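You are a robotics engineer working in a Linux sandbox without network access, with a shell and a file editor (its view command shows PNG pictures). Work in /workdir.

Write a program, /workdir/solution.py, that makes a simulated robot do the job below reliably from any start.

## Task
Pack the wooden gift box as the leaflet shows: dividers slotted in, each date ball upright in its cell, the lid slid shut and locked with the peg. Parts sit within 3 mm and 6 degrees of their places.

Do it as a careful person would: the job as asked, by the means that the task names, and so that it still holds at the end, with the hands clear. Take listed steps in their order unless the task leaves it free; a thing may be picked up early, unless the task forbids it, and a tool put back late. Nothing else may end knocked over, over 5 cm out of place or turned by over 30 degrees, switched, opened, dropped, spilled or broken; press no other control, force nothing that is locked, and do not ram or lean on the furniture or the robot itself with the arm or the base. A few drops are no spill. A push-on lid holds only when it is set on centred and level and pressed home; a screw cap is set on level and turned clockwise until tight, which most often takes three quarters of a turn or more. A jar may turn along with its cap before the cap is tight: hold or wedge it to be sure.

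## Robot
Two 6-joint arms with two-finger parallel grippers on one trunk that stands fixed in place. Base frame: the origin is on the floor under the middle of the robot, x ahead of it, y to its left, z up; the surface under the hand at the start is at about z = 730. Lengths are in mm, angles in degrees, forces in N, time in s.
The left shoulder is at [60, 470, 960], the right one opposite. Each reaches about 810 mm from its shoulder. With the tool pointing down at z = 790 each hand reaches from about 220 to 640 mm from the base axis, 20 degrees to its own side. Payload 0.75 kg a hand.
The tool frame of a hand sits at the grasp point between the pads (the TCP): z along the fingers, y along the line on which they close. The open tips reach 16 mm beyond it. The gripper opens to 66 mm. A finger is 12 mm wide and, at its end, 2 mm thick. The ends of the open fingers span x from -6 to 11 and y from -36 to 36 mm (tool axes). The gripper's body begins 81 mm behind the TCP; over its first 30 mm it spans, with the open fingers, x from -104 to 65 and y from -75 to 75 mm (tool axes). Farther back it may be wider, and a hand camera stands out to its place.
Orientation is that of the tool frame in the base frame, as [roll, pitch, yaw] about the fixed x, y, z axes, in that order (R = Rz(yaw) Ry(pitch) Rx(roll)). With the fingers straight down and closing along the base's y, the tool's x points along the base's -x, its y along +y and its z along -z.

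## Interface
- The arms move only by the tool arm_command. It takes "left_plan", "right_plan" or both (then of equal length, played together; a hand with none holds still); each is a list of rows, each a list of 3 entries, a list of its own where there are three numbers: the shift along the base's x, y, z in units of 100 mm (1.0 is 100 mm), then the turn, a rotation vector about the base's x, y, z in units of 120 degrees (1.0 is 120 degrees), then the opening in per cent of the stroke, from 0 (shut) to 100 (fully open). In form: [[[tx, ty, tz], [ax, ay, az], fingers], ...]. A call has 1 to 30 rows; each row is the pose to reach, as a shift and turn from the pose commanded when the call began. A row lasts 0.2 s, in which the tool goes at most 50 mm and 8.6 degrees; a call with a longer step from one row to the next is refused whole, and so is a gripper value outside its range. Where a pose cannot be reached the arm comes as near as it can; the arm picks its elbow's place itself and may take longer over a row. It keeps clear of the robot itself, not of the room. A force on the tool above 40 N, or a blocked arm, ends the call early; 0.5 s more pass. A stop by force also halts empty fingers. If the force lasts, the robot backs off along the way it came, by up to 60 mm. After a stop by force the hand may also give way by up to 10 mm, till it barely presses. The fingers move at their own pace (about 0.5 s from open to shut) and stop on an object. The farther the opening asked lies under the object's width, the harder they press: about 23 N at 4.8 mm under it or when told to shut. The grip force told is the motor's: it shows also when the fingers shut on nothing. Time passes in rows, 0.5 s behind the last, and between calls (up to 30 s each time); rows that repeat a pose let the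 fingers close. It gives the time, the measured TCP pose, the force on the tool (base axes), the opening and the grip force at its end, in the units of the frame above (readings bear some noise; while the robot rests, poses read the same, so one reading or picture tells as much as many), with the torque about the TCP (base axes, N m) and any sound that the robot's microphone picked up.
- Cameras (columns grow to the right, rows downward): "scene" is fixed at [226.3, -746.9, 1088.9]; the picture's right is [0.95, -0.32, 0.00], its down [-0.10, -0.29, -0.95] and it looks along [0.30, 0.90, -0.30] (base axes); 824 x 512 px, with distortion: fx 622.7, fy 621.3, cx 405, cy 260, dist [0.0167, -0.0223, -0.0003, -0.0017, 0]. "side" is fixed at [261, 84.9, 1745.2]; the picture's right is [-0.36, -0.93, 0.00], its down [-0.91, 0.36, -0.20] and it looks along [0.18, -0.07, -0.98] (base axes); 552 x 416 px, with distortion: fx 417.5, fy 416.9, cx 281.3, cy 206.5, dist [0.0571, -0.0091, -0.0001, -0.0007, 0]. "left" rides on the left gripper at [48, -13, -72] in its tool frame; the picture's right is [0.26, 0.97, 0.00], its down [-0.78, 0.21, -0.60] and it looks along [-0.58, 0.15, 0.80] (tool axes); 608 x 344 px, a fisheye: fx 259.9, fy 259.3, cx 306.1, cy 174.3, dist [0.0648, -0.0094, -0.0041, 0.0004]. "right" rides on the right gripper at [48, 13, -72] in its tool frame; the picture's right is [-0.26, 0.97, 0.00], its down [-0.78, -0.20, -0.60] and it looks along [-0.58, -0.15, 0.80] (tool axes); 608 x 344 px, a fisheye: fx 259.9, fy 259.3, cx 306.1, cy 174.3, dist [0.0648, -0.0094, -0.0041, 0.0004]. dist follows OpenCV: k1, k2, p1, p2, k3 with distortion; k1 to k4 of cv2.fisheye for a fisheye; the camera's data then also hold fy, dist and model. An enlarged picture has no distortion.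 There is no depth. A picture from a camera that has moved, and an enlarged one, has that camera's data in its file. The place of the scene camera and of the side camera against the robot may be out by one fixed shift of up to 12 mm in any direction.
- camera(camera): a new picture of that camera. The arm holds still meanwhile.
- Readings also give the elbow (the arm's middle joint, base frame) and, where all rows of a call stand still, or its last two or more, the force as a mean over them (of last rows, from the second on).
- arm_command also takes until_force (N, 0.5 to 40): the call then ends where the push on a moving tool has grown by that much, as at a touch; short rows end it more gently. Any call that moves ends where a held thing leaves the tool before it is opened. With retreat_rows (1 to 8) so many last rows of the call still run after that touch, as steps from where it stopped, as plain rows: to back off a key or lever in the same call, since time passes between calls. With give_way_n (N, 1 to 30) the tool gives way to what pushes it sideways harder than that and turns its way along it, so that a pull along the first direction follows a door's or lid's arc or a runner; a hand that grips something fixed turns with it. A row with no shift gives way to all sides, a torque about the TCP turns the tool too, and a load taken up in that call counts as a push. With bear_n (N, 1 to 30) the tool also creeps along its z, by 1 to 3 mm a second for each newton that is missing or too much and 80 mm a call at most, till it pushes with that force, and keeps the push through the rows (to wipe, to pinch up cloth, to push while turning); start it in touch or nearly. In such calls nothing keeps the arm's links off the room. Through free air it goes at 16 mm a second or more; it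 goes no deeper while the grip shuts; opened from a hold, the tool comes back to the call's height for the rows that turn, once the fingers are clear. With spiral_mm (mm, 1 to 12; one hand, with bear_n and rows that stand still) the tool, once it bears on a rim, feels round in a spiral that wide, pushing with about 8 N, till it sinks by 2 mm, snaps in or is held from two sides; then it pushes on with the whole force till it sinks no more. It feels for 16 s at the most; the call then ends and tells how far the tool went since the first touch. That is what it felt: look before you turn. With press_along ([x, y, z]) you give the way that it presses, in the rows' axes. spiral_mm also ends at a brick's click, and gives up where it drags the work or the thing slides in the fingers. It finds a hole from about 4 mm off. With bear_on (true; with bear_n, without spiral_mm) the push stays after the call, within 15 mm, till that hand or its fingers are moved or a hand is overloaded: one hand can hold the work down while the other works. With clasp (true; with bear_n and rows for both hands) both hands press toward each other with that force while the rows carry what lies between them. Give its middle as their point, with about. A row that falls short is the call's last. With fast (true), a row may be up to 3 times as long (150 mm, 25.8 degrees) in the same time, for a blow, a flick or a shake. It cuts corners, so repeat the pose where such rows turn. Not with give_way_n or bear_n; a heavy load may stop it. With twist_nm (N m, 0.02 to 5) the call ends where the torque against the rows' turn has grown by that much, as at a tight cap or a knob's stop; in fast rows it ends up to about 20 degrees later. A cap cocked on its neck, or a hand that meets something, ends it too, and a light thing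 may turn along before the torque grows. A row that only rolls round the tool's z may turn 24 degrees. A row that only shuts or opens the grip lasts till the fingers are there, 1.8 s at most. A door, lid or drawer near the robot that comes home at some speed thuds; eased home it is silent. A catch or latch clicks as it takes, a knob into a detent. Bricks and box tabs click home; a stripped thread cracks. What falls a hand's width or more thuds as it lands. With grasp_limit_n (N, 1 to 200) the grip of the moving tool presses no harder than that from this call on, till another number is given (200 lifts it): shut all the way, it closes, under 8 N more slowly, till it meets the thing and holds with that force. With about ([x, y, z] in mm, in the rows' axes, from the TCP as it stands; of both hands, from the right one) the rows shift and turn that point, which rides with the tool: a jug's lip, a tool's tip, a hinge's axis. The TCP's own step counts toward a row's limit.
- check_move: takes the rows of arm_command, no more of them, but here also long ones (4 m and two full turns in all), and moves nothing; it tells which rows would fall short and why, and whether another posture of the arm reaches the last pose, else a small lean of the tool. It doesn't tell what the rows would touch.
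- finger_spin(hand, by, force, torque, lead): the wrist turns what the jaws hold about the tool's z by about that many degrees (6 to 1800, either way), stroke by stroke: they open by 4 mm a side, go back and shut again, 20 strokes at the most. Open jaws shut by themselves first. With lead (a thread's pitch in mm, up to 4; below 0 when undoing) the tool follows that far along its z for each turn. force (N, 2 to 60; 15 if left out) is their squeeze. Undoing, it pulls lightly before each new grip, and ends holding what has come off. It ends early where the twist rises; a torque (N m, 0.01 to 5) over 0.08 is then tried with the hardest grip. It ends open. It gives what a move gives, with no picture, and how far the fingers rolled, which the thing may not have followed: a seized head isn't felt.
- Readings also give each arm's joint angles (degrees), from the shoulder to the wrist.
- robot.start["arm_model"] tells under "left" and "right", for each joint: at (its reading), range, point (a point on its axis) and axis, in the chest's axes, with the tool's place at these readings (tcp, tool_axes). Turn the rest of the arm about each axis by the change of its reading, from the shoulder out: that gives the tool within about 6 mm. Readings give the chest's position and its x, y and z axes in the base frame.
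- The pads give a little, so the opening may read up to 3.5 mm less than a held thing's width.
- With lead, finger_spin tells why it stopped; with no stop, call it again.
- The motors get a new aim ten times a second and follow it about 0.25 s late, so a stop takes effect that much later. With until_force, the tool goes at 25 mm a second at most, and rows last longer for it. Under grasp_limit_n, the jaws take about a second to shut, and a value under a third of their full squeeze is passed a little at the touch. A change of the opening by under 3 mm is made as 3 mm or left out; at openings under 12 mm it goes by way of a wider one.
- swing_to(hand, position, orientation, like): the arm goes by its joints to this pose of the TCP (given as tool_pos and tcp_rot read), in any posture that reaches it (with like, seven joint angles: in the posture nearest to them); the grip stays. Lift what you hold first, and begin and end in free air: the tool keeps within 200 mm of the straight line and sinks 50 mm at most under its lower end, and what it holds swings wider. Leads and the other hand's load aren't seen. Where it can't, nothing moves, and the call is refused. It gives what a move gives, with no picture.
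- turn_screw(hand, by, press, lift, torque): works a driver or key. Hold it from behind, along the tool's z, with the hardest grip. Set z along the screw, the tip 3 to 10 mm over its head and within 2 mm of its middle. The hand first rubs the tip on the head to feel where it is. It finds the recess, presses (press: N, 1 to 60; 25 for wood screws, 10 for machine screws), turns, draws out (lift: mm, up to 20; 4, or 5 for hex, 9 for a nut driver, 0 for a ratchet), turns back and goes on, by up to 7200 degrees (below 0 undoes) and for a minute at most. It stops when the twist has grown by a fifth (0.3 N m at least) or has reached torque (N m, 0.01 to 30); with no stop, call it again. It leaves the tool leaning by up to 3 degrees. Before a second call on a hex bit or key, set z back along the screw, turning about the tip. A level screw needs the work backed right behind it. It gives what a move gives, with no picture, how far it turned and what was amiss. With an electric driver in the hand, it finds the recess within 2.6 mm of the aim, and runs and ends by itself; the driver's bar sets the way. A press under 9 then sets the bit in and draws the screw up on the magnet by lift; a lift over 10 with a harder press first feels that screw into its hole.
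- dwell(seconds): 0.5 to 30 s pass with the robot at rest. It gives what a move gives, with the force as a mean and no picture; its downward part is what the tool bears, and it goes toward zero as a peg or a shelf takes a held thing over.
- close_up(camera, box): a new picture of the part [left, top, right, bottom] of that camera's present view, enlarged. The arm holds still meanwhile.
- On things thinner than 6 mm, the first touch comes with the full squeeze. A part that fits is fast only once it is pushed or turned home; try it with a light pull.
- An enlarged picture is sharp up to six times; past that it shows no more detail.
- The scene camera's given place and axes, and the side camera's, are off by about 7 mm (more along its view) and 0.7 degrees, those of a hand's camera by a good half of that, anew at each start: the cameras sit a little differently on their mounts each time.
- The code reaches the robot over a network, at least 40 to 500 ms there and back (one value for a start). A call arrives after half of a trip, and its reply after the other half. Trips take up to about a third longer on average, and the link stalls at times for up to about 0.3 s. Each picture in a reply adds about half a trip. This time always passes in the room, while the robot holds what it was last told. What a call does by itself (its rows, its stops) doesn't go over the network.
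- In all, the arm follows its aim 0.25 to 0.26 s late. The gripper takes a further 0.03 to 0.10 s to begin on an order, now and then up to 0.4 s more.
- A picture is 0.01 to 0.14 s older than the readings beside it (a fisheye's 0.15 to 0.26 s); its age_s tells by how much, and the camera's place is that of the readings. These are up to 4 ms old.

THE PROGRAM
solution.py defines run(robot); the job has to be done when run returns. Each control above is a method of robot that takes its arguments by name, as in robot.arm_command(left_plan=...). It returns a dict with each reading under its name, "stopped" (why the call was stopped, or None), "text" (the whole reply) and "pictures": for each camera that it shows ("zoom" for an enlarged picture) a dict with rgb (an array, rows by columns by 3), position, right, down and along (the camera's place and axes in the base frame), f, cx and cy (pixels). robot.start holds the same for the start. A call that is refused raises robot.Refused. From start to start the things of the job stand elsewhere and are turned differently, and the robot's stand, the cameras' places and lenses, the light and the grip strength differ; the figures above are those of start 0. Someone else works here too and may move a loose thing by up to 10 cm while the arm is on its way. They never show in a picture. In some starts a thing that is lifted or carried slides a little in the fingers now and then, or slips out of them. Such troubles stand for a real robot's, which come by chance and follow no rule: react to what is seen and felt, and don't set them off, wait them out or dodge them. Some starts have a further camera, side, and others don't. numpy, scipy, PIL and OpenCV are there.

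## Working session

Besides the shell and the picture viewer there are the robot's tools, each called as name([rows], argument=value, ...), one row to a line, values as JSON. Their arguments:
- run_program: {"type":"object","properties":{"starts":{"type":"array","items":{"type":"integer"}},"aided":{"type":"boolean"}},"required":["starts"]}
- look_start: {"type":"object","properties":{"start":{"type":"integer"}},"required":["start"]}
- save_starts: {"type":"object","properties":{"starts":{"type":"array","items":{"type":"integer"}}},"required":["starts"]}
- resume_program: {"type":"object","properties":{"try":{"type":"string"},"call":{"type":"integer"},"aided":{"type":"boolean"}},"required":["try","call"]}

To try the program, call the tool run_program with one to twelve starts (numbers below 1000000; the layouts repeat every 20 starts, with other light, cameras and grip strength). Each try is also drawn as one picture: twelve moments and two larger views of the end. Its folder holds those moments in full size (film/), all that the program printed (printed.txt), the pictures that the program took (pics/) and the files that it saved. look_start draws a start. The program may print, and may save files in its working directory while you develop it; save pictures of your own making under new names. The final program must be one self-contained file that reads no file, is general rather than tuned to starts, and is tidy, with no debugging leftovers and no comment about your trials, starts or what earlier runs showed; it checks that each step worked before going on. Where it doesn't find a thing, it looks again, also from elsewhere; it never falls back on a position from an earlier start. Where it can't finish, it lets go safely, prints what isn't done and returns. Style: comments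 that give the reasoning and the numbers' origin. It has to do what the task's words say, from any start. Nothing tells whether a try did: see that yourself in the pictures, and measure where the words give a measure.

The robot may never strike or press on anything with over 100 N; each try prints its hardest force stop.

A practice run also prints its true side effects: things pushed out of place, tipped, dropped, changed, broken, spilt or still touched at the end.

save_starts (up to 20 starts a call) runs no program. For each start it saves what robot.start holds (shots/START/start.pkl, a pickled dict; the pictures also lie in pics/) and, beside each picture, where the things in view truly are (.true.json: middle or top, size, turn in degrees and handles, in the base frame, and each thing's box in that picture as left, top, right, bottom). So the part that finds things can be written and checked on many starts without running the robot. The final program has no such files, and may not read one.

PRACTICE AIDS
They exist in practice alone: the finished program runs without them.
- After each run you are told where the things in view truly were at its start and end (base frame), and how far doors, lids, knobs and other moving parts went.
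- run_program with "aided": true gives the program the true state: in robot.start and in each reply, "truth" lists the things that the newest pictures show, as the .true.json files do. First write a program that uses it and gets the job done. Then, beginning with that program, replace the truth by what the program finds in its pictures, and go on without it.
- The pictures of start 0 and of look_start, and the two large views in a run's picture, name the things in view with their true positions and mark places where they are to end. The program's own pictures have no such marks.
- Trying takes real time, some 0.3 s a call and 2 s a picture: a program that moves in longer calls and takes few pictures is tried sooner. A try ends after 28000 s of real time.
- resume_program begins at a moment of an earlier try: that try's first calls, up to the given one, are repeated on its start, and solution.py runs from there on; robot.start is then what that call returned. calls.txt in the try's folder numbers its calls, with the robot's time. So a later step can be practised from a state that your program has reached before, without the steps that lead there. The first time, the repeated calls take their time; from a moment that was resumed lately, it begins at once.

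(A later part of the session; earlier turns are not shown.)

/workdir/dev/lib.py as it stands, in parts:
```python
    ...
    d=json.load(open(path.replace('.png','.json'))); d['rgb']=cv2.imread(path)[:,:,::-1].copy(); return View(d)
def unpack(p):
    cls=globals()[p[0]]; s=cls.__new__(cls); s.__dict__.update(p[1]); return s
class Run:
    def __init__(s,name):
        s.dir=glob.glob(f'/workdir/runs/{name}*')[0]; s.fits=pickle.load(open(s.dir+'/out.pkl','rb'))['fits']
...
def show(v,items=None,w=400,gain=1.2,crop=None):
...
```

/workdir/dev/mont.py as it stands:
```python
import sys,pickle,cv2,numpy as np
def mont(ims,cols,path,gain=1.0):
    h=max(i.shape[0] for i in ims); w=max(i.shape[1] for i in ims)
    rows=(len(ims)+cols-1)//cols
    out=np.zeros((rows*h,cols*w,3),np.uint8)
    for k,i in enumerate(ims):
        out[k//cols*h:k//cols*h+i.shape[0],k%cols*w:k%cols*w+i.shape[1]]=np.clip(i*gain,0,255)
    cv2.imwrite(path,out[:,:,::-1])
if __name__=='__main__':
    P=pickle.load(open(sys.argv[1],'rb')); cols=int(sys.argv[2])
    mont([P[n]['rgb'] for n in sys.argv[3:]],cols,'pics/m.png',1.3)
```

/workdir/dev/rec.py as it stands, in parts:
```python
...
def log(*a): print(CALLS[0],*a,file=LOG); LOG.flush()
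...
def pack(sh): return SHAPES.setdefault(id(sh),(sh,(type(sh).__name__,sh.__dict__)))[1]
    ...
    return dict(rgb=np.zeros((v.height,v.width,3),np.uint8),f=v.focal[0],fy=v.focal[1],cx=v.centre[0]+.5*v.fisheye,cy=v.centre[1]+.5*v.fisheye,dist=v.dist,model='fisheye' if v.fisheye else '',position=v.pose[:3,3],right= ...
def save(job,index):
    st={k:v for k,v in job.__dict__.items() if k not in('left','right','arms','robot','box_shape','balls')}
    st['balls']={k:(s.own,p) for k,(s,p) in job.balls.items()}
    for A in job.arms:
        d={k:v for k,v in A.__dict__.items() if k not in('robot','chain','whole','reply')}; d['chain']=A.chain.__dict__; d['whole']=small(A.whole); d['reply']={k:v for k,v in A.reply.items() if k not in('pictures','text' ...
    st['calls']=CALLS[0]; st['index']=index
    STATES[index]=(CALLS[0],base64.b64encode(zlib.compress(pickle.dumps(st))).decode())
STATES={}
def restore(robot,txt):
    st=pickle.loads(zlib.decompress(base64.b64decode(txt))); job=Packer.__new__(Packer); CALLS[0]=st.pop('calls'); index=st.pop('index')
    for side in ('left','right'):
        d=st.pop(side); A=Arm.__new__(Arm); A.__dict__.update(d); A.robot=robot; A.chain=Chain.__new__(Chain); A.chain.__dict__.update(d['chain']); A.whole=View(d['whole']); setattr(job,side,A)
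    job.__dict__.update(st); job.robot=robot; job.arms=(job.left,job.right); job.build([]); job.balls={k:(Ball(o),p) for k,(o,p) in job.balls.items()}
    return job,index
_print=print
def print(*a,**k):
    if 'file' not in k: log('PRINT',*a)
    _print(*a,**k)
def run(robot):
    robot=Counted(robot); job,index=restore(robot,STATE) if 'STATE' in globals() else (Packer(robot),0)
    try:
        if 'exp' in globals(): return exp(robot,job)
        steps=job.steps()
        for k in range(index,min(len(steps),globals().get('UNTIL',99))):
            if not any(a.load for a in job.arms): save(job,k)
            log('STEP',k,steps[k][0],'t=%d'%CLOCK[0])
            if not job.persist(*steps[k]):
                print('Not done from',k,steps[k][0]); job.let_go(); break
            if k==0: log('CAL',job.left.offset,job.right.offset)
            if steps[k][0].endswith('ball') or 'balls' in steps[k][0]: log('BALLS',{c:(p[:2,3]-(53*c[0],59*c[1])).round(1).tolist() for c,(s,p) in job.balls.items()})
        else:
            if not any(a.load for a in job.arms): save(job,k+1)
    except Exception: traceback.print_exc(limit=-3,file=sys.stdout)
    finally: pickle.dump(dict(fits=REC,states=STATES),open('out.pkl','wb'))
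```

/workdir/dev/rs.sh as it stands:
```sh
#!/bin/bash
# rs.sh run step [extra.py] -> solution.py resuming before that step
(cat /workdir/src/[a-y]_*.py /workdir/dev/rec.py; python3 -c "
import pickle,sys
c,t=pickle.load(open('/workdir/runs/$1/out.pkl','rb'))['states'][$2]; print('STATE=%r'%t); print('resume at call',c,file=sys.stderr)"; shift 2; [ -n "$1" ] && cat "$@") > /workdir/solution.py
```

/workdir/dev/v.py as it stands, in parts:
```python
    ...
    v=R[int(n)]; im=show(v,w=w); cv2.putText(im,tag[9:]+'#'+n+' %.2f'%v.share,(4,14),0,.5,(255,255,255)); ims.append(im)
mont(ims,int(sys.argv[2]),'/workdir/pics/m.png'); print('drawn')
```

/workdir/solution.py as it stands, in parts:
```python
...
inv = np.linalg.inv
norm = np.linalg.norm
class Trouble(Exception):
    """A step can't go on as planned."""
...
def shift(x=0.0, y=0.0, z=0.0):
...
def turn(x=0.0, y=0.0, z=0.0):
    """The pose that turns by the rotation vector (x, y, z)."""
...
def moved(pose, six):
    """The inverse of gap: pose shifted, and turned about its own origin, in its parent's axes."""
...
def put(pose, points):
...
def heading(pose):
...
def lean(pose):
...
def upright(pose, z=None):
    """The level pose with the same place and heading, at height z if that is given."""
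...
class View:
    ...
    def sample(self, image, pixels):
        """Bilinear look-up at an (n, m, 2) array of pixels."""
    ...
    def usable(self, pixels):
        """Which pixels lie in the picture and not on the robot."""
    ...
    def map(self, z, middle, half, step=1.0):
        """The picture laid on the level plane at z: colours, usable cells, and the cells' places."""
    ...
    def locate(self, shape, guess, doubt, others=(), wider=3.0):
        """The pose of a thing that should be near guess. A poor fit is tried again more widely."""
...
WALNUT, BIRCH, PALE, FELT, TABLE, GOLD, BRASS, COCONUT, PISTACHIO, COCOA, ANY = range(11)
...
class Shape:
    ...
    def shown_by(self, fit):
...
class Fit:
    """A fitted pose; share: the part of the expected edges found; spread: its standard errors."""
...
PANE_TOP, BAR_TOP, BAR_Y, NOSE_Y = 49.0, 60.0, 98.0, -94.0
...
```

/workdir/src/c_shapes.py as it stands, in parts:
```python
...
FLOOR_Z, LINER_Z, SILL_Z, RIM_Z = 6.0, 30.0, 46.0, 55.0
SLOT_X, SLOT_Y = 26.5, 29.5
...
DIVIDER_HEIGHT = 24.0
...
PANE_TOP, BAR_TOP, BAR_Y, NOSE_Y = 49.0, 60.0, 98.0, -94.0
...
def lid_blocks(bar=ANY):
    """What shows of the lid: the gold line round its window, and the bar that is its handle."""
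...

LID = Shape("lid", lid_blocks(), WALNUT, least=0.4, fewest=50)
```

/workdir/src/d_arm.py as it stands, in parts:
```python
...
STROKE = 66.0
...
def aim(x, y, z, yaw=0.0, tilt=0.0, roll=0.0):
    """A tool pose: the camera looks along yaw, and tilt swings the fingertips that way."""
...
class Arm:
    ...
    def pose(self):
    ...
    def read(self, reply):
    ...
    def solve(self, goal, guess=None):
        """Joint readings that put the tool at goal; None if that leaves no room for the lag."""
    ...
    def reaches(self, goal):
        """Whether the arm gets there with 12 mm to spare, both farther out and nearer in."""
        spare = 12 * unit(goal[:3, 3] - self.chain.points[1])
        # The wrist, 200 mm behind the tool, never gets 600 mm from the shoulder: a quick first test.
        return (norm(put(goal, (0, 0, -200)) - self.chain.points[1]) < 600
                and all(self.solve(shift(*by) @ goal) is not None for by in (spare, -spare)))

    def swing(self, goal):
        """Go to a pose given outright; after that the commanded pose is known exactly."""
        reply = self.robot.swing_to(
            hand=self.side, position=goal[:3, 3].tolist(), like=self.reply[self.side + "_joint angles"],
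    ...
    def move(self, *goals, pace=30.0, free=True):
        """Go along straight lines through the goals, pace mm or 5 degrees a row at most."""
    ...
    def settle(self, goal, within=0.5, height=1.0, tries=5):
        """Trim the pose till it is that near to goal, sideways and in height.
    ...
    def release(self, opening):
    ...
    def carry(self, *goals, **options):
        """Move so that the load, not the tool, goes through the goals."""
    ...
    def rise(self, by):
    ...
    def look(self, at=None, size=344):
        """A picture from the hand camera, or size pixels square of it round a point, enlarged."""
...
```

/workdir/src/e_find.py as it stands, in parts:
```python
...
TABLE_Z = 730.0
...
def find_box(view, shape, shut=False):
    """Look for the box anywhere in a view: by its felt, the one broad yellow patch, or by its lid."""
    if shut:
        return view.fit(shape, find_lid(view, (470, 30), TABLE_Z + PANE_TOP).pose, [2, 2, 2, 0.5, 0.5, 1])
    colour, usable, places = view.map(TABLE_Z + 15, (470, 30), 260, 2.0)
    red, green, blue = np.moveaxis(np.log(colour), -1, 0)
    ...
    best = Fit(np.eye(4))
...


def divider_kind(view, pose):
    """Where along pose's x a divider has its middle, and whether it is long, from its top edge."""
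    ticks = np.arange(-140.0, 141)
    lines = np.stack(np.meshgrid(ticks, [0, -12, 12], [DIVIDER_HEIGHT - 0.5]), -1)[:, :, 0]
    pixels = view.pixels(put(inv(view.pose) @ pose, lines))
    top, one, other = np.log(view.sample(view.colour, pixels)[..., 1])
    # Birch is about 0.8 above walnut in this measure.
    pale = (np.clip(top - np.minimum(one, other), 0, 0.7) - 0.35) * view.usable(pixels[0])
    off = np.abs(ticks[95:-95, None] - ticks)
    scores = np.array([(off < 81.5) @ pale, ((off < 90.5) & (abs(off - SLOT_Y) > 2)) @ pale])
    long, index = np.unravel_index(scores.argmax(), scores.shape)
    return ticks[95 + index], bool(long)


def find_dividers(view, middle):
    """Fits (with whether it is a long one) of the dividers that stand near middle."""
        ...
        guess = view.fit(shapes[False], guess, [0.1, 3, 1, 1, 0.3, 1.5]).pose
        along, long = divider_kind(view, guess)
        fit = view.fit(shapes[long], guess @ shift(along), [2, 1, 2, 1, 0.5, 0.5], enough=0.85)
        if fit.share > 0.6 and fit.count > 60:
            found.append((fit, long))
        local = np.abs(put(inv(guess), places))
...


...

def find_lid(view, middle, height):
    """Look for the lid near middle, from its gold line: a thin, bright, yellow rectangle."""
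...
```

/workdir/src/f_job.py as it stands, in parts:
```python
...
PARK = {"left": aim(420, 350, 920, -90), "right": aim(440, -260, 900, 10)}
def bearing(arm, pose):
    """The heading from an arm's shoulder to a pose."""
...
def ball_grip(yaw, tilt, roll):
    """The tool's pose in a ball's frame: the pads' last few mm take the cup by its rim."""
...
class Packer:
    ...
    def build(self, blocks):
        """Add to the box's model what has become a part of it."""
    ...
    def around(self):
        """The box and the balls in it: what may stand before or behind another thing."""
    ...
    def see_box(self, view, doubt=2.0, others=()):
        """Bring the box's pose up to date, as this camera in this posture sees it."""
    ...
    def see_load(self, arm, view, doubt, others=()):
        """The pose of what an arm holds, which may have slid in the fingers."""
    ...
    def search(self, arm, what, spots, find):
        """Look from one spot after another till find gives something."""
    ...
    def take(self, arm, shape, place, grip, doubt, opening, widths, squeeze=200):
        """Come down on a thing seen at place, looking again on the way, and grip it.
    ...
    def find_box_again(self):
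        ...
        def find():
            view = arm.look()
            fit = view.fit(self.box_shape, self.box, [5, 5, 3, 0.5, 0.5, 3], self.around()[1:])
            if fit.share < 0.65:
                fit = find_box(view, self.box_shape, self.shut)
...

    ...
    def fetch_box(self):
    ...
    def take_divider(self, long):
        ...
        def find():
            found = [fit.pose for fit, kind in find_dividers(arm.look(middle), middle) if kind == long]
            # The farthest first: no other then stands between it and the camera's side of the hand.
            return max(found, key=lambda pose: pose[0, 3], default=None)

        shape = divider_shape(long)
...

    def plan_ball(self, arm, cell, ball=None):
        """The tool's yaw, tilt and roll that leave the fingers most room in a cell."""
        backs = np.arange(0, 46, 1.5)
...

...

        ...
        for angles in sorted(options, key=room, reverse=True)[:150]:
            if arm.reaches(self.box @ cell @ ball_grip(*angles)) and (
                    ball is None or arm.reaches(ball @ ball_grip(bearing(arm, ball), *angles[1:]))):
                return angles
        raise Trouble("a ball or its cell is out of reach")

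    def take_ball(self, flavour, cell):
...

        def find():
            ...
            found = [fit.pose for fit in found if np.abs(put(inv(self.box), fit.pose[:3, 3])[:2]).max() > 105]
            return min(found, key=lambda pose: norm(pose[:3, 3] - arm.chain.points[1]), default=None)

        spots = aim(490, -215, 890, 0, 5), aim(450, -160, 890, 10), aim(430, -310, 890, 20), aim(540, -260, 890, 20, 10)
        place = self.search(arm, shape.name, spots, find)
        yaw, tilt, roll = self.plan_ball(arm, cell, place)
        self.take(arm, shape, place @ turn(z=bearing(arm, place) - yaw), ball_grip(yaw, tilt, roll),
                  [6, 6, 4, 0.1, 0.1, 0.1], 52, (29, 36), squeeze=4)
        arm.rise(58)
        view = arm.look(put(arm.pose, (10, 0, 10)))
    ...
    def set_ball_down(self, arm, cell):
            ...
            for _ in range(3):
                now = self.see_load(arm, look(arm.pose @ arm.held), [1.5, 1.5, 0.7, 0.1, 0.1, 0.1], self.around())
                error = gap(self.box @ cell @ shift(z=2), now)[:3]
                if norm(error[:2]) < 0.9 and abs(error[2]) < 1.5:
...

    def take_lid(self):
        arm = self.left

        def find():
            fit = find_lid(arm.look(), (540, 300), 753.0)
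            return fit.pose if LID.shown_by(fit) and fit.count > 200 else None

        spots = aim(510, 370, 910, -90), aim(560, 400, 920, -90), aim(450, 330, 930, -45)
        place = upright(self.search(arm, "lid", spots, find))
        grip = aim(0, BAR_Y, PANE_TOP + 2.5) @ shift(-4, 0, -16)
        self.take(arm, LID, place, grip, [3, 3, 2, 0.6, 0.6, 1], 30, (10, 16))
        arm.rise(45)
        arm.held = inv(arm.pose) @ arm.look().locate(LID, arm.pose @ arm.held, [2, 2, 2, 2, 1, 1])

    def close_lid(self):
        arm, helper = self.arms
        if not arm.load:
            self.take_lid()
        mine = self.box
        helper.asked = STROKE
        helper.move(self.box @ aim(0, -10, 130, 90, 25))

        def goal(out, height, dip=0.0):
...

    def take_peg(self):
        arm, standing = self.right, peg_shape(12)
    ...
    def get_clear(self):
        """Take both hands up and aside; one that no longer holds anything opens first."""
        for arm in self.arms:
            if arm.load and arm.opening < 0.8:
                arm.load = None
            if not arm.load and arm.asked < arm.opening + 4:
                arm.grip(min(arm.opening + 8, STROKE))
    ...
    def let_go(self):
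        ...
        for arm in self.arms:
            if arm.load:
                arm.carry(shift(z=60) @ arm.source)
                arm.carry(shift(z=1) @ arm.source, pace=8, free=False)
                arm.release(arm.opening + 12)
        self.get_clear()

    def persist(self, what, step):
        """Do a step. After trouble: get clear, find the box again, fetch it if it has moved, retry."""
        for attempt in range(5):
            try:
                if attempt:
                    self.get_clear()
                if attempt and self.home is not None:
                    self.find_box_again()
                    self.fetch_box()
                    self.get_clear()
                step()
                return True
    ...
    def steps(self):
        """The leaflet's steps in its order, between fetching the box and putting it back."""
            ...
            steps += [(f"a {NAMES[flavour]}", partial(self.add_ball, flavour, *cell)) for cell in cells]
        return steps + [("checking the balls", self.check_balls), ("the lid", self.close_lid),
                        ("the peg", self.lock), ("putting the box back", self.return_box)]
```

```bash
cd /workdir && python3 - <<'EOF'
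import re
def sub(path, old, new):
    s=open(path).read(); assert s.count(old)==1,(path,old,s.count(old)); open(path,'w').write(s.replace(old,new))
sub('src/e_find.py','''def divider_kind(view, pose):
    """Where along pose's x a divider has its middle, and whether it is long, from its top edge."""
    ticks = np.arange(-140.0, 141)
    lines = np.stack(np.meshgrid(ticks, [0, -12, 12], [DIVIDER_HEIGHT - 0.5]), -1)[:, :, 0]
    pixels = view.pixels(put(inv(view.pose) @ pose, lines))
    top, one, other = np.log(view.sample(view.colour, pixels)[..., 1])
    # Birch is about 0.8 above walnut in this measure.
    pale = (np.clip(top - np.minimum(one, other), 0, 0.7) - 0.35) * view.usable(pixels[0])
    off = np.abs(ticks[95:-95, None] - ticks)
    scores = np.array([(off < 81.5) @ pale, ((off < 90.5) & (abs(off - SLOT_Y) > 2)) @ pale])
    long, index = np.unravel_index(scores.argmax(), scores.shape)
    return ticks[95 + index], bool(long)
''','''def read_top_edge(view, pose):
    """From a pale line along pose's x: where its middle is, whether it is long, and whether gold."""
    ticks = np.arange(-140.0, 141)
    lines = np.stack(np.meshgrid(ticks, [0, -12, 12], [DIVIDER_HEIGHT - 0.5]), -1)[:, :, 0]
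    pixels = view.pixels(put(inv(view.pose) @ pose, lines))
    top, one, other = np.log(view.sample(view.colour, pixels))
    # Birch is about 1 above walnut in the logarithm of green.
    pale = (np.clip(top - np.minimum(one, other), 0, 0.7)[:, 1] - 0.35) * view.usable(pixels[0])
    off = np.abs(ticks[95:-95, None] - ticks)
    scores = np.array([(off < 81.5) @ pale, ((off < 90.5) & (abs(off - SLOT_Y) > 2)) @ pale])
    long, index = np.unravel_index(scores.argmax(), scores.shape)
    # The lid's gold line is as long and as wide, but 0.7 of its contrast is yellow; of birch's, 0.3.
    red, green, blue = np.median((top - (one + other) / 2)[off[index] < 75], axis=0)
    return ticks[95 + index], bool(long), 2 * green - red - blue > 0.5 * green
''')
sub('src/e_find.py','''        along, long = divider_kind(view, guess)
''','''        along, long, gold = read_top_edge(view, guess)
''')
sub('src/e_find.py','if fit.share > 0.6 and fit.count > 60:\n            found','if fit.share > 0.65 and fit.count > 60 and not gold:\n            found')
sub('src/c_shapes.py','least=0.4, fewest=50)','least=0.4, fewest=18)')
sub('src/d_arm.py','''        # The wrist, 200 mm behind the tool, never gets 600 mm from the shoulder: a quick first test.
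        return (norm(put(goal, (0, 0, -200)) - self.chain.points[1]) < 600
                and all(self.solve(shift(*by) @ goal) is not None for by in (spare, -spare)))
''','''        # The wrist, 200 mm behind the tool, never gets 600 mm from the shoulder: a quick first test.
        if norm(put(goal, (0, 0, -200)) - self.chain.points[1]) > 600:
            return False
        # A nearly straight wrist (under 15 degrees) has to spin the forearm for small moves.
        postures = (self.solve(shift(*by) @ goal) for by in (spare, -spare))
        return all(angles is not None and angles[4] > 15 for angles in postures)
''')
p='src/f_job.py'
sub(p,'''            found = [fit.pose for fit, kind in find_dividers(arm.look(middle), middle) if kind == long]
            # The farthest first: no other then stands between it and the camera's side of the hand.
            return max(found, key=lambda pose: pose[0, 3], default=None)
''','''            found = [fit for fit, kind in find_dividers(arm.look(middle), middle) if kind == long]
            return max(found, key=lambda fit: fit.share).pose if found else None
''')
sub(p,'''    def plan_ball(self, arm, cell, ball=None):
        """The tool's yaw, tilt and roll that leave the fingers most room in a cell."""''','''    def plan_ball(self, arm, cell, balls):
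        """The tool's yaw, tilt and roll that leave the fingers most room in a cell, and a ball for them."""''')
sub(p,'''            if arm.reaches(self.box @ cell @ ball_grip(*angles)) and (
                    ball is None or arm.reaches(ball @ ball_grip(bearing(arm, ball), *angles[1:]))):
                return angles
''','''            if not arm.reaches(self.box @ cell @ ball_grip(*angles)):
                continue
            for aside, ball in itertools.product((0, 20, -20), balls):
                # A ball is round, so the hand may take it at any yaw.
                ball = ball @ turn(z=bearing(arm, ball) + aside - angles[0] - heading(ball))
                if arm.reaches(ball @ ball_grip(*angles)):
                    return ball, ball_grip(*angles)
''')
sub(p,'''            return min(found, key=lambda pose: norm(pose[:3, 3] - arm.chain.points[1]), default=None)
''','''            return sorted(found, key=lambda pose: norm(pose[:3, 3] - arm.chain.points[1])) or None
''')
sub(p,'''        place = self.search(arm, shape.name, spots, find)
        yaw, tilt, roll = self.plan_ball(arm, cell, place)
        self.take(arm, shape, place @ turn(z=bearing(arm, place) - yaw), ball_grip(yaw, tilt, roll),
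                  [6, 6, 4, 0.1, 0.1, 0.1], 52, (29, 36), squeeze=4)
''','''        place, grip = self.plan_ball(arm, cell, self.search(arm, shape.name, spots, find))
        self.take(arm, shape, place, grip, [6, 6, 4, 0.1, 0.1, 0.1], 52, (29, 36), squeeze=4)
''')
sub(p,'''                now = self.see_load(arm, look(arm.pose @ arm.held), [1.5, 1.5, 0.7, 0.1, 0.1, 0.1], self.around())
''','''                now = arm.pose @ arm.held
                fit = look(now).fit(shape, now, [1.5, 1.5, 0.7, 0.1, 0.1, 0.1], self.around(), 0.5)
                # A dark ball before a dark wall may not show; it is then where the hand has it.
                now = fit.pose if shape.shown_by(fit) else now
''')
s=open(p).read()
a=s.index('    def close_lid(self):'); b=s.index('    def take_peg(self):')
s=s[:a]+'''    def enter_lid(self):
        """Lay the lid's nose on the low wall and slide it two thirds of the way into its grooves."""
        arm, helper = self.arms
        if not arm.load:
            self.take_lid()
        mine = self.box
        helper.asked = STROKE
        helper.move(self.box @ aim(0, -10, 130, 90, 25))

        def goal(out, height, dip=0.0):
            """The lid that far out of the box, its nose that high and dipped by dip degrees."""
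            return shift(0, NOSE_Y + out, SILL_Z + height) @ turn(x=dip) @ shift(0, -NOSE_Y, -SILL_Z)

        def measure(doubt):
            """The lid's pose in the box's frame, from the other hand's camera."""
            nonlocal mine
            guess = inv(mine) @ arm.pose @ arm.held
            view = helper.look(put(self.box, (0, 100, 46)), 260)
            self.see_box(view, 2, [(LID, self.box @ guess)])
            doubt = doubt * np.array([1, 1, 1, 0.5, 0.3, 0.3])
            now = inv(self.box) @ view.locate(LID, self.box @ guess, doubt, self.around())
            mine = arm.pose @ arm.held @ inv(now)
            return now

        def steer(out, height, dip, within):
            want = goal(out, height, dip)
            arm.carry(mine @ want, pace=6, free=height > 2)
            for _ in range(12):
                now = measure(1.5)
                nose = put(now, (0, NOSE_Y, SILL_Z)) - put(want, (0, NOSE_Y, SILL_Z))
                if abs(nose[0]) < within and abs(nose[1]) < 3 and nose[2] < 2.2 and abs(heading(now)) < within:
                    return
                arm.settle(mine @ want @ inv(arm.held), 0.2, 1.5, 1)
            raise Trouble("the lid doesn't enter its grooves")

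        arm.carry(mine @ goal(215, 15), pace=20)
        measure(4)
        try:
            for stage in ((194, 7, 1.5, 0.8), (194, -1, 1.5, 0.8), (170, 0, 1, 3), (130, 0.3, 0, 3), (70, 0.3, 0, 5)):
                steer(*stage)
        except Trouble:
            # Straight up from here the lid would lift the box, so it is drawn out first.
            out = (inv(mine) @ arm.pose @ arm.held)[1, 3]
            arm.move(shift(*((215 - out) * upright(mine)[:3, 1])) @ arm.pose, pace=8, free=False)
            raise
        arm.release(30)
        arm.rise(45)
        # The felt no longer shows under the lid.
        self.blocks = [(*block[:3], ANY if block[3] == FELT else block[3]) for block in self.blocks]
        self.build([])

    def see_lid(self, arm, outs):
        """How far the lid stands out of the box, tried from these guesses."""
        view = arm.look(put(self.box, (0, 20, 46)))
        self.see_box(view, 4, [(LID, self.box @ shift(y=outs[0]))])
        fits = [view.fit(LID, self.box @ shift(y=out), [1, 5, 1, 0.3, 0.3, 0.3], self.around(), 0.6) for out in outs]
        fit = max(fits, key=lambda fit: fit.share)
        if not LID.shown_by(fit):
            raise Trouble("the lid isn't seen in its grooves")
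        return (inv(self.box) @ fit.pose)[1, 3]

    def shut_lid(self):
        """Push the lid home by its bar while the other hand stands behind the box."""
        arm, helper = self.arms
        arm.asked = helper.asked = STROKE
        # The outer finger's pad lies on the bar; the roll lifts the inner finger over the pane.
        pusher = aim(0, 105, SILL_Z + 1, 0, 0, -8) @ shift(-4, -STROKE / 2, -16)
        for beyond in (9, 14, 20, None):
            arm.move(self.box @ aim(0, 150, 140, -90, 5))
            out = self.see_lid(arm, (0, 15, 30, 45, 60, 75))
            if out < 1.5 and beyond != 9:
                break
            if beyond is None:
                raise Trouble("the lid doesn't shut")
            mine = upright(self.box)
            helper.move(self.box @ aim(0, -125, 110, 90, 10))
            self.see_box(helper.look(), 4, [(LID, self.box @ shift(y=out))])
            helper.move(self.box @ aim(0, -112, 40, 90, 10), pace=15)
            arm.move(mine @ shift(y=out + 15, z=50) @ pusher, mine @ shift(y=out + 15) @ pusher, pace=15)
            arm.settle(mine @ shift(y=out + 15) @ pusher, 3, 1.5)
            arm.move(mine @ shift(y=-beyond) @ pusher, pace=6, free=False)
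            arm.move(mine @ shift(y=8) @ pusher, free=False)
            arm.rise(50)
            helper.move(shift(y=-10) @ helper.pose, shift(y=-10, z=90) @ helper.pose)
        arm.move(PARK["left"])
        self.build(lid_blocks(WALNUT))
        self.shut = True

'''+s[b:]
s=s.replace('''("the lid", self.close_lid),
                        ("the peg", self.lock), ("putting the box back", self.return_box)]''','''("entering the lid", self.enter_lid),
                        ("shutting the lid", self.shut_lid), ("the peg", self.lock),
                        ("putting the box back", self.return_box)]''')
open(p,'w').write(s)
# harness: truth report at the end
sub('dev/rec.py','''    finally: pickle.dump(''','''    finally:
        try: report(robot)
        except Exception: traceback.print_exc(limit=-1,file=sys.stdout)
        pickle.dump(''')
open('dev/rec.py','a').write('''def report(robot):
    if not robot.start.get('truth'): return
    T={}
    for cam in ('scene','left','right'):
        for t in robot.camera(camera=cam).get('truth') or []: T[t['name'],tuple(t['centre'])]=t
    T=list(T.values()); log('TRUTHS',[(t['name'],t['centre'],t['yaw'],t['tilt']) for t in T])
    b=[t for t in T if 'box' in t['name']][0]; yaw=(b['yaw']+45)%90-45; B=shift(*b['centre'][:2],730)@turn(z=yaw)@shift(y=-2.5); out=[]
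    for t in T:
        p=put(inv(B),t['centre']); n=t['name']
        if 'ball' in n: r,c=round(p[0]/53),round(p[1]/59); e=p-(53*r,59*c,22); n=n[:4]+'%+d%+d'%(r,c)
        elif 'long' in n: e=p-(np.sign(p[0])*26.5,0,18); n='long'
        elif 'short' in n: e=p-(0,np.sign(p[1])*29.5,18); n='short'
        elif 'lid' in n: e=p-(0,5.5,53); n='lid'
        elif 'peg' in n: e=p-(-53.3,98,54); n='peg'
        else: continue
        out.append('%s %.1f,%.1f,%.0f%s'%(n,*e,' T%d'%t['tilt'] if t['tilt'] else ''))
    log('RESULT box',b['centre'][:2],yaw,' | '.join(sorted(out)))
''')
EOF
python3 -c "
import pickle
for r in ('019_start0','019_start5'): print({k:v[0] for k,v in pickle.load(open('/workdir/runs/%s/out.pkl'%r,'rb'))['states'].items()})"; dev/rs.sh 019_start5 17; python3 -m pyflakes solution.py 2>&1 | head
```

```text
{0: 0, 1: 19, 2: 28, 3: 67, 4: 100, 5: 181, 6: 213, 7: 214, 8: 239, 9: 265, 10: 299, 11: 340, 12: 366, 13: 398, 14: 427, 15: 455, 16: 497, 17: 504}
{0: 0, 1: 19, 2: 28, 3: 65, 4: 103, 5: 126, 6: 157, 7: 158, 8: 203, 9: 231, 10: 258, 11: 299, 12: 327, 13: 361, 14: 397, 15: 430, 16: 463, 17: 470}
python3.13: No module named pyflakesresume at call 470
```

resume_program(try="019_start5", call=470, aided=true)

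```text
start 5: the program ran to its end; ended at 952 s after 103 calls; force stops 0; side effects: none; picture: runs/020_start5/film.png
truly, at the start (base frame, mm): wooden gift box middle [537.0, 49.0, 757.0], turned -80.0 degrees; long divider middle [411.0, 308.0, 752.0], turned -88.0 degrees; short divider middle [347.0, 306.0, 752.0], turned -88.0 degrees; long divider middle [443.0, 309.0, 752.0], turned -88.0 degrees; short divider middle [379.0, 307.0, 752.0], turned -88.0 degrees; coconut date ball middle [445.0, -146.0, 756.0], turned -93.0 degrees; coconut date ball middle [442.0, -216.0, 756.0], turned -93.0 degrees; coconut date ball middle [439.0, -286.0, 756.0], turned -93.0 degrees; pistachio date ball middle [520.0, -150.0, 756.0], turned -93.0 degrees; pistachio date ball middle [517.0, -219.0, 756.0], turned -93.0 degrees; pistachio date ball middle [514.0, -289.0, 756.0], turned -93.0 degrees; cocoa date ball middle [595.0, -153.0, 756.0], turned -93.0 degrees; cocoa date ball middle [592.0, -223.0, 756.0], turned -93.0 degrees; cocoa date ball middle [589.0, -293.0, 756.0], turned -93.0 degrees; sliding window lid middle [562.0, 313.0, 757.0], turned -88.0 degrees; brass peg middle [373.0, -298.0, 760.0], turned -93.0 degrees
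truly, at the end (base frame, mm): wooden gift box middle [374.0, 44.0, 757.0], turned -87.0 degrees; long divider middle [348.0, 40.0, 748.0], turned -87.0 degrees; short divider middle [372.0, 71.0, 748.0], turned 3.0 degrees; long divider middle [401.0, 43.0, 748.0], turned -87.0 degrees; short divider middle [376.0, 12.0, 748.0], turned 3.0 degrees; coconut date ball middle [325.0, -20.0, 752.0], turned -130.0 degrees; coconut date ball middle [376.0, 41.0, 752.0], turned -124.0 degrees; coconut date ball middle [425.0, 104.0, 752.0], turned -76.0 degrees; pistachio date ball middle [428.0, 44.0, 752.0], turned -136.0 degrees; pistachio date ball middle [377.0, -17.0, 752.0], turned -28.0 degrees; pistachio date ball middle [317.0, 98.0, 752.0], turned -108.0 degrees; cocoa date ball middle [372.0, 100.0, 752.0], turned -81.0 degrees; cocoa date ball middle [322.0, 39.0, 752.0], turned -115.0 degrees; cocoa date ball middle [431.0, -14.0, 752.0], turned -138.0 degrees; sliding window lid middle [364.0, 200.0, 782.0], turned -86.0 degrees; brass peg middle [373.0, -298.0, 760.0], turned -93.0 degrees
Trouble with entering the lid: the left arm was stopped: stopped in row 7 (left hand): the held thing left the tool; the commanded pose is now the measured one.
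Trouble with entering the lid: no lid is to be seen.
Trouble with entering the lid: no lid is to be seen.
Trouble with entering the lid: no lid is to be seen.
Trouble with entering the lid: no lid is to be seen.
Not done from 17 entering the lid
```

```bash
cd /workdir && cut -c1-170 runs/020_start5/log.txt | grep -v TRUTHS | head -75
```

```text
470 STEP 17 entering the lid t=0
471   move l move<search [510. 370. 910.] by 396.7 miss [3.2 0.1 0.6] F [10.7 -1.7  1.6]
472 #0 find_lid<find lid 0.51 338 [ 0.   0.3 -2.2  0.8 -0.1  0.5] @ [571.5 297.3 701.8]
473   move l move<take [574.7 395.3 814.3] by 117.0 miss [ 2.1 -0.5  0.3] F [-0.9  0.4  0.4]
474 #1 take<take_lid lid 0.83 155 [-1.9  0.7  2.8  0.3 -0.1 -0.2] @ [569.6 298.  704.7]
475   move l move<take [573.1 395.6 772.7] by 42.2 miss [-0.3 -0.2  0.6] F [ 8.1 -1.2 -1.3]
476 #2 take<take_lid lid 0.80 40 [-0.   0.2  0.1  0.   0.   0.2] @ [569.6 298.2 704.8]
477 grip left 0 -> 13.4 32.9
478   move l move<rise [573.3 395.3 818.1] by 45.0 miss [-1.3  0.8 -5.3] F [-6.3  0.6 -4.3]
479 #3 take_lid<enter_lid lid 0.72 23 [0.  0.6 0.9 0.6 0.1 0.2] @ [567.6 299.8 745.3]
480   move r move<enter_lid [378.2  23.6 860.4] by 293.7 miss [-1.3 -2.5 -2.6] F [ 1.9  1.7 -2. ]
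481   move l move<carry [373.4 345.9 810.2] by 204.9 miss [-0.4  0.1  4.5] F [ 1.9 -0.6 -1. ]
482 #4 measure<enter_lid box 0.90 1344 [-0.9 -1.7 -0.9 -0.1 -0.1 -0.2] @ [377.5  31.3 729.4]
482 #5 measure<enter_lid lid 0.84 468 [ 2.7 -0.9 -2.5 -0.7 -0.8 -0.1] @ [374.4 245.3 746.3]
483   move l move<carry [372.  324.4 810.6] by 22.0 miss [2.1 0.1 1.8] F [-4.8  3.8 -1. ]
484 #6 measure<steer box 0.89 1326 [-0.1 -0.2 -0.4 -0.1 -0.   0. ] @ [377.3  31.1 729.1]
484 #7 measure<steer lid 0.81 421 [-0.4  0.5 -0.6  0.1  0.2 -0.1] @ [373.8 226.8 739.5]
485   move l settle<steer [372.1 324.  812.4] by 2.1 miss [ 1.1 -1.2  0.3] F [-2.3  2.2 -3.1]
486 #8 measure<steer box 0.89 1337 [-0.1 -0.2 -0.2 -0.2 -0.   0. ] @ [377.2  30.9 728.8]
486 #9 measure<steer lid 0.81 415 [-0.1  0.2 -0.2  0.1  0.1 -0. ] @ [373.  225.  739.3]
487   move l move<settle [372.1 323.9 811.1] by 2.2 miss [-0.4 -0.4 -1.3] F [ 4.  -2.7 -4.7]
488 #10 measure<steer box 0.89 1332 [-0.1 -0.1 -0.2 -0.2 -0.   0. ] @ [377.1  30.8 728.6]
488 #11 measure<steer lid 0.81 405 [ 0.3 -1.   0.2  0.1  0.2  0. ] @ [371.1 224.7 736.1]
489   move l move<carry [371.6 325.  802.9] by 7.1 miss [ 0.7 -0.1  2.4] F [-1.2 -0.5 -2. ]
490 #12 measure<steer box 0.87 1304 [-0.   0.1 -0.5 -0.1  0.1  0.1] @ [377.1  30.9 728.1]
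490 #13 measure<steer lid 0.82 415 [-0.5  0.3  0.6 -0.8  0.1  0. ] @ [371.9 226.2 732.4]
491   move l move<settle [372.  323.8 803.6] by 2.0 miss [0.6 0.8 0.5] F [ 1.8 -2.1 -0.6]
492 #14 measure<steer box 0.87 1318 [-0.1 -0.1 -0.2 -0.1  0.2  0. ] @ [377.   30.8 727.9]
492 #15 measure<steer lid 0.83 423 [-0.3  0.   0.1 -0.   0.  -0.1] @ [371.9 226.8 729.7]
493   move l move<carry [372.9 300.  802.5] by 24.7 miss [ 0.2 -1.5 -0.2] F [-0.7 -0.5 -3.9]
494 #16 measure<steer box 0.87 1319 [-0.1 -0.1 -0.2 -0.1  0.2 -0. ] @ [376.9  30.7 727.8]
494 #17 measure<steer lid 0.76 351 [ 0.2 -1.9 -2.6 -1.3 -0.2  0.2] @ [372.1 197.9 726.5]
495 STOP arm_command stopped in row 7 (left hand): the held thing left the tool; the commanded pose is now the measured one
496   move l move<enter_lid [372.4 346.  803.4] by 83.1 miss [-0.6 -0.9 -1.6] F [-1.2  0.1 -3.3]
496 PRINT Trouble with entering the lid: the left arm was stopped: stopped in row 7 (left hand): the held thing left the tool; the commanded pose is now the measured one.
497 grip left 8.0 -> 8.0 0.0
498   move l move<rise [371.9 345.1 865. ] by 63.1 miss [0.1 1.2 0.1] F [-4.8  2.1 -0.4]
499 grip right 66.0 -> 65.6 0.1
500   move r move<rise [377.   21.8 865. ] by 5.4 miss [-1.1 -0.7 -0.6] F [2.7 4.6 0.3]
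503   move l move<search [400. 138. 910.] by 202.5 miss [ 0.7 -0.  -0.6] F [-3.5  2.3 -1.4]
504 #18 find<search box 0.85 1948 [ 1.2  3.9  2.6 -0.3 -0.1 -0.1] @ [378.   34.7 730.3]
505 grip left 66.0 -> 65.9 0.0
506 grip right 66.0 -> 65.6 0.2
509   move l move<search [510. 370. 910.] by 86.9 miss [-1.3  2.   0.9] F [ 2.5 -0.4  0.2]
510 #19 find_lid<find lid 0.46 102 [ 2.5 -2.   2.7 -0.1 -0.1  0.1] @ [368.6 146.6 706.7]
511   move l move<search [560. 400. 920.] by 59.1 miss [-1.   0.1  0.5] F [-14.2   1.2  -2.7]
512 #20 find_lid<find lid 0.00 1 [ 1.7 -0.5 -0.   0.   0.1  0.5] @ [516.2 164.5 704. ]
513   move l move<search [450. 330. 930.] by 130.0 miss [ 1.6 -0.4  0.5] F [ 5.1 -1.5  1.4]
514 #21 find_lid<find lid 0.40 104 [ 1.3  1.   2.  -0.   0.2  0.8] @ [376.3 181.1 706. ]
514 PRINT Trouble with entering the lid: no lid is to be seen.
515 grip left 66.0 -> 65.9 0.0
516 grip right 66.0 -> 65.6 0.0
519   move l move<search [400. 138. 910.] by 202.0 miss [-2.2 -1.7  2.1] F [-6.4  6.5 -1.6]
520 #22 find<search box 0.85 1936 [ 0.1 -0.1 -0.2 -0.   0.  -0. ] @ [378.1  34.6 730.1]
521 grip left 66.0 -> 65.9 0.1
522 grip right 66.0 -> 65.6 0.0
525   move l move<search [510. 370. 910.] by 86.7 miss [ 0.1 -0.4 -1.2] F [-4.4  0.3 -1.5]
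526 #23 find_lid<find lid 0.46 102 [-1.3 -1.2  2.7 -0.3 -0.2 -1. ] @ [364.8 147.3 706.7]
527   move l move<search [560. 400. 920.] by 59.5 miss [ 0.5  0.4 -1.3] F [0.9 0.1 1.1]
528 #24 find_lid<find lid 0.00 1 [ 0.8 -0.3 -0.   0.   0.   0.2] @ [512.3 163.2 704. ]
529   move l move<search [450. 330. 930.] by 131.5 miss [-0.2  0.2  0. ] F [ 3.8 -1.8 -1.5]
530 #25 find_lid<find lid 0.37 98 [ 1.2  1.3  2.  -0.   0.2  0.9] @ [376.1 181.4 706. ]
530 PRINT Trouble with entering the lid: no lid is to be seen.
531 grip left 66.0 -> 65.9 0.1
532 grip right 66.0 -> 65.6 0.1
535   move l move<search [400. 138. 910.] by 201.8 miss [-0.8  0.8 -1.8] F [-8.   6.2 -2.7]
536 #26 find<search box 0.85 1981 [ 0.2 -0.2  0.2 -0.1  0.   0. ] @ [378.4  34.5 730.3]
537 grip left 66.0 -> 65.9 0.0
538 grip right 66.0 -> 65.6 0.1
541   move l move<search [510. 370. 910.] by 86.1 miss [ 1.  -0.9  0.6] F [-0.9 -0.1 -0.2]
542 #27 find_lid<find lid 0.47 103 [-0.7 -0.6  2.4 -0.3 -0.2 -1. ] @ [365.3 147.9 706.4]
543   move l move<search [560. 400. 920.] by 58.7 miss [-0.2  0.7  4.2] F [-14.8   1.   -2.4]
544 #28 find_lid<find lid 0.00 1 [ 1.3 -0.5 -0.   0.   0.   0.4] @ [512.8 163.1 704. ]
545   move l move<search [450. 330. 930.] by 130.7 miss [ 1.1 -0.9 -2.1] F [ 3.2 -1.9  0. ]
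546 #29 find_lid<find lid 0.40 104 [ 1.3  1.3  2.  -0.   0.2  0.7] @ [376.3 181.4 706. ]
```

```bash
cd /workdir && cat > dev/a18.py <<'EOF'
from lib import *
ims=[]
for name,ks in (('020_start5',(5,11,17)),('019_start5',(342,346,350))):
    R=Run(name)
    for k in ks:
        v=R[k]; c=v.pixels(put(inv(v.pose)@v.fitted,(0,98,58))); h=v.width*0.13
        x0,y0=np.clip(c-h,0,v.width-2*h)/v.width
        ims.append(show(v,w=400,gain=1.6,crop=(x0,y0,x0+.26,y0+.26))[:398,:398])
mont(ims,3,'/workdir/pics/m.png')
EOF
python3 dev/a18.py
```

```text
(no output)
```

View /workdir/pics/m.png

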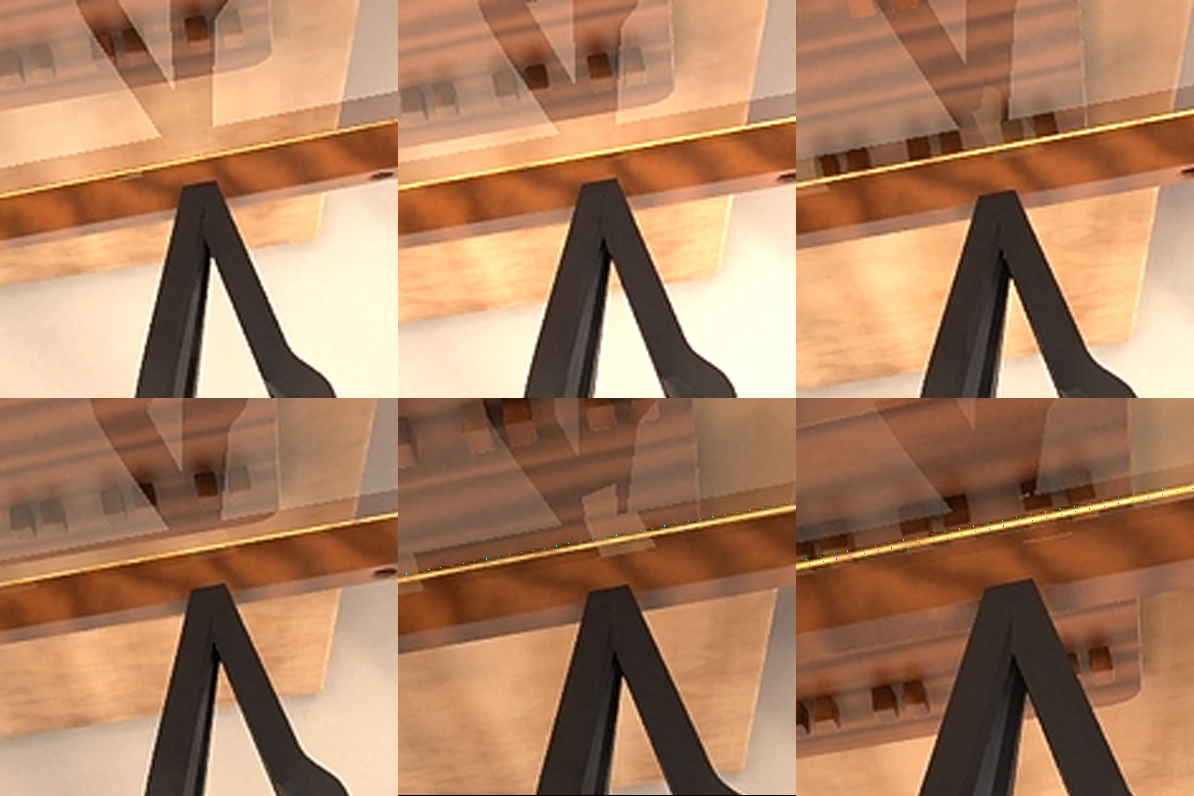

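```bash
cd /workdir && cat > dev/ed.py <<'EOF'
def sub(path, old, new):
    path='/workdir/'+path; s=open(path).read(); assert s.count(old)==1,(path,old,s.count(old)); open(path,'w').write(s.replace(old,new))
def between(path, a, b, new):
    path='/workdir/'+path; s=open(path).read(); i=s.index(a); j=s.index(b,i) if b else len(s); open(path,'w').write(s[:i]+new+s[j:])
EOF
cd dev && python3 - <<'EOF'
from ed import *
between('src/e_find.py','def find_lid(',None,'''def find_lid(view, middle, heights):
    """Look for the lid near middle, from its gold line: a thin, bright, yellow rectangle."""
    best = Fit(np.eye(4))
    for height in heights:
        colour, usable, places = view.map(height, middle, 240, 1.5)
        red, green, blue = np.moveaxis(np.log(colour), -1, 0)
        line = cv2.morphologyEx(2 * green - blue, cv2.MORPH_TOPHAT, np.ones((7, 7), np.uint8))
        line = cv2.GaussianBlur(np.clip(line * usable, 0, 1), (0, 0), 1.5)
        tries = []
        for angle in range(-42, 43, 3):
            corners = put(turn(z=angle), [(-76, -81, 0), (76, -81, 0), (76, 81, 0), (-76, 81, 0)])
            frame = cv2.polylines(np.zeros((161, 161), np.float32),
                                  [np.rint(80 + corners[:, 1::-1] / 1.5).astype(np.int32)], True, 1)
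            score = cv2.filter2D(line, -1, frame, borderType=cv2.BORDER_CONSTANT)
            x, y, _ = places[np.unravel_index(score.argmax(), score.shape)]
            tries.append((score.max(), x, y, angle))
        _, x, y, angle = max(tries)
        guess = shift(x, y, height) @ turn(z=angle)
        for tip in (0, -5, -10):
            fit = view.fit(LID, guess @ turn(x=tip) @ shift(z=-PANE_TOP), [5, 5, 4, 2, 2, 2], enough=0.45)
            best = max(best, fit, key=lambda fit: fit.count * fit.share)
            if best.share > 0.45 and best.count > 280:
                return best
    return best
''')
sub('src/e_find.py','find_lid(view, (470, 30), TABLE_Z + PANE_TOP)','find_lid(view, (470, 30), [TABLE_Z + PANE_TOP])')
p='src/f_job.py'
between(p,'    def take_lid(self):','    def enter_lid','''    def take_lid(self):
        """Take the lid by its bar, unless it already lies in its grooves."""
        arm = self.left

        def find():
            # Its pane lies at 753 on the tray, at 779 in the grooves and at 733 on the bare table.
            fit = find_lid(arm.look(), arm.pose[:2, 3] - (0, 70), (753, 779, 766, 740))
            return fit.pose if LID.shown_by(fit) and fit.count > 200 else None

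        spots = [aim(x, y, z, -90) for x, y, z in ((510, 370, 910), (400, 290, 930), (450, 360, 930), (560, 400, 920))]
        place = self.search(arm, "lid", spots, find)
        nose = put(inv(self.box) @ place, (0, NOSE_Y, SILL_Z))
        if abs(nose[0]) < 10 and nose[1] < 65 and abs(nose[2] - SILL_Z) < 7 and lean(place) < 5:
            return
        grip = aim(0, BAR_Y, PANE_TOP + 2.5) @ shift(-4, 0, -16)
        self.take(arm, LID, place if lean(place) > 3 else upright(place), grip, [3, 3, 2, 0.6, 0.6, 1], 30, (10, 16))
        if nose[1] < 100:
            arm.move(shift(*((100 - nose[1]) * place[:3, 1])) @ arm.pose, pace=8, free=False)
        arm.rise(800 - put(place, (0, 0, SILL_Z))[2])
        arm.held = inv(arm.pose) @ arm.look().locate(LID, arm.pose @ arm.held, [2, 2, 2, 2, 1, 1])

''')
sub(p,'''            self.take_lid()
        mine = self.box
''','''            self.take_lid()
        if not arm.load:
            return
        mine = self.box
''')
sub(p,'''            arm.move(shift(*((215 - out) * upright(mine)[:3, 1])) @ arm.pose, pace=8, free=False)
            raise
        arm.release(30)
        arm.rise(45)
        # The felt no longer shows under the lid.
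        self.blocks = [(*block[:3], ANY if block[3] == FELT else block[3]) for block in self.blocks]
        self.build([])
''','''            if arm.load:
                arm.move(shift(*((215 - out) * upright(mine)[:3, 1])) @ arm.pose, pace=8, free=False)
            raise
        arm.release(30)
        arm.rise(45)
''')
sub(p,'''        arm.asked = helper.asked = STROKE
        # The outer''','''        arm.asked = helper.asked = STROKE
        # The felt no longer shows under the lid.
        self.blocks = [(*block[:3], ANY if block[3] == FELT else block[3]) for block in self.blocks]
        self.build([])
        # The outer''')
sub(p,'''            out = self.see_lid(arm, (0, 15, 30, 45, 60, 75))''','''            out = self.see_lid(arm, range(0, 170, 14))''')
sub(p,'''        view = arm.look(put(self.box, (0, 20, 46)))
        self.see_box(view, 4, [(LID, self.box @ shift(y=outs[0]))])
''','''        view = arm.look()
        self.see_box(view, 4)
''')
sub(p,'''                if attempt:
                    self.get_clear()
                if attempt and self.home is not None:
                    self.find_box_again()
                    self.fetch_box()
                    self.get_clear()
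''','''                if attempt:
                    self.recover()
''')
sub(p,'''    def persist(self, what, step):
        """Do a step. After trouble: get clear, find the box again, fetch it if it has moved, retry."""
''','''    def recover(self):
        """After trouble: get clear, find the box again, and fetch it if it has moved."""
        self.get_clear()
        if self.home is not None:
            self.find_box_again()
            self.fetch_box()
            self.get_clear()

    def persist(self, what, step):
        """Do a step, trying again after trouble."""
''')
sub(p,'''            if arm.load and arm.opening < 0.8:
                arm.load = None
''','')
sub('src/d_arm.py','''            if why:
''','''            if why:
                if "left the tool" in why:
                    self.load = None
''')
r='dev/rec.py'
sub(r,"def save(job,index):","def save(job,index,key=None):")
sub(r,"d['chain']=A.chain.__dict__;","d['load']=A.load and pack(A.load); d['chain']=A.chain.__dict__;")
sub(r,"    STATES[index]=","    st['again']=key is not None\n    STATES[key or index]=")
sub(r,"A.robot=robot; A.chain","A.robot=robot; A.load=d['load'] and unpack(d['load']); A.chain")
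sub(r,"def restore(robot,txt):","def unpack(p):\n    cls=globals()[p[0]]; s=cls.__new__(cls); s.__dict__.update(p[1]); return s\nNOW=[]\ndef restore(robot,txt):")
sub(r,"    _print(*a,**k)\n","    if NOW and str(a[0]).startswith('Trouble with'): save(*NOW,key=-CALLS[0])\n    _print(*a,**k)\n")
sub(r,"        steps=job.steps()\n","        steps=job.steps()\n        if job.__dict__.pop('again',0): job.recover()\n")
sub(r,"            if not any(a.load for a in job.arms): save(job,k)\n","            save(job,k); NOW[:]=job,k\n")
EOF
cd .. && dev/rs.sh 019_start5 17; python3 -c "import ast;ast.parse(open('solution.py').read())"
```

```text
resume at call 470
```

resume_program(try="019_start5", call=470, aided=true)

```text
start 5: the program ran to its end; ended at 1031 s after 140 calls; force stops 0; side effects: none; picture: runs/021_start5/film.png
truly, at the start (base frame, mm): wooden gift box middle [537.0, 49.0, 757.0], turned -80.0 degrees; long divider middle [411.0, 308.0, 752.0], turned -88.0 degrees; short divider middle [347.0, 306.0, 752.0], turned -88.0 degrees; long divider middle [443.0, 309.0, 752.0], turned -88.0 degrees; short divider middle [379.0, 307.0, 752.0], turned -88.0 degrees; coconut date ball middle [445.0, -146.0, 756.0], turned -93.0 degrees; coconut date ball middle [442.0, -216.0, 756.0], turned -93.0 degrees; coconut date ball middle [439.0, -286.0, 756.0], turned -93.0 degrees; pistachio date ball middle [520.0, -150.0, 756.0], turned -93.0 degrees; pistachio date ball middle [517.0, -219.0, 756.0], turned -93.0 degrees; pistachio date ball middle [514.0, -289.0, 756.0], turned -93.0 degrees; cocoa date ball middle [595.0, -153.0, 756.0], turned -93.0 degrees; cocoa date ball middle [592.0, -223.0, 756.0], turned -93.0 degrees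; cocoa date ball middle [589.0, -293.0, 756.0], turned -93.0 degrees; sliding window lid middle [562.0, 313.0, 757.0], turned -88.0 degrees; brass peg middle [373.0, -298.0, 760.0], turned -93.0 degrees
truly, at the end (base frame, mm): wooden gift box middle [377.0, 34.0, 757.0], turned -88.0 degrees; long divider middle [350.0, 30.0, 748.0], turned -88.0 degrees; short divider middle [376.0, 61.0, 748.0], turned 2.0 degrees; long divider middle [403.0, 32.0, 748.0], turned -88.0 degrees; short divider middle [378.0, 2.0, 748.0], turned 2.0 degrees; coconut date ball middle [326.0, -30.0, 752.0], turned -132.0 degrees; coconut date ball middle [378.0, 32.0, 752.0], turned -125.0 degrees; coconut date ball middle [429.0, 94.0, 752.0], turned -76.0 degrees; pistachio date ball middle [431.0, 33.0, 752.0], turned -137.0 degrees; pistachio date ball middle [378.0, -27.0, 752.0], turned -29.0 degrees; pistachio date ball middle [320.0, 90.0, 752.0], turned -109.0 degrees; cocoa date ball middle [376.0, 91.0, 752.0], turned -82.0 degrees; cocoa date ball middle [324.0, 30.0, 752.0], turned -116.0 degrees; cocoa date ball middle [433.0, -26.0, 752.0], turned -139.0 degrees; sliding window lid middle [377.0, 36.0, 783.0], turned -88.0 degrees; brass peg middle [321.0, 127.0, 784.0], turned -54.0 degrees
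Trouble with the peg: the right arm doesn't reach [329. 125. 908.].
Trouble with the peg: no peg is to be seen.
Trouble with the peg: no peg is to be seen.
Trouble with the peg: no peg is to be seen.
Trouble with the peg: no peg is to be seen.
Not done from 19 the peg
```

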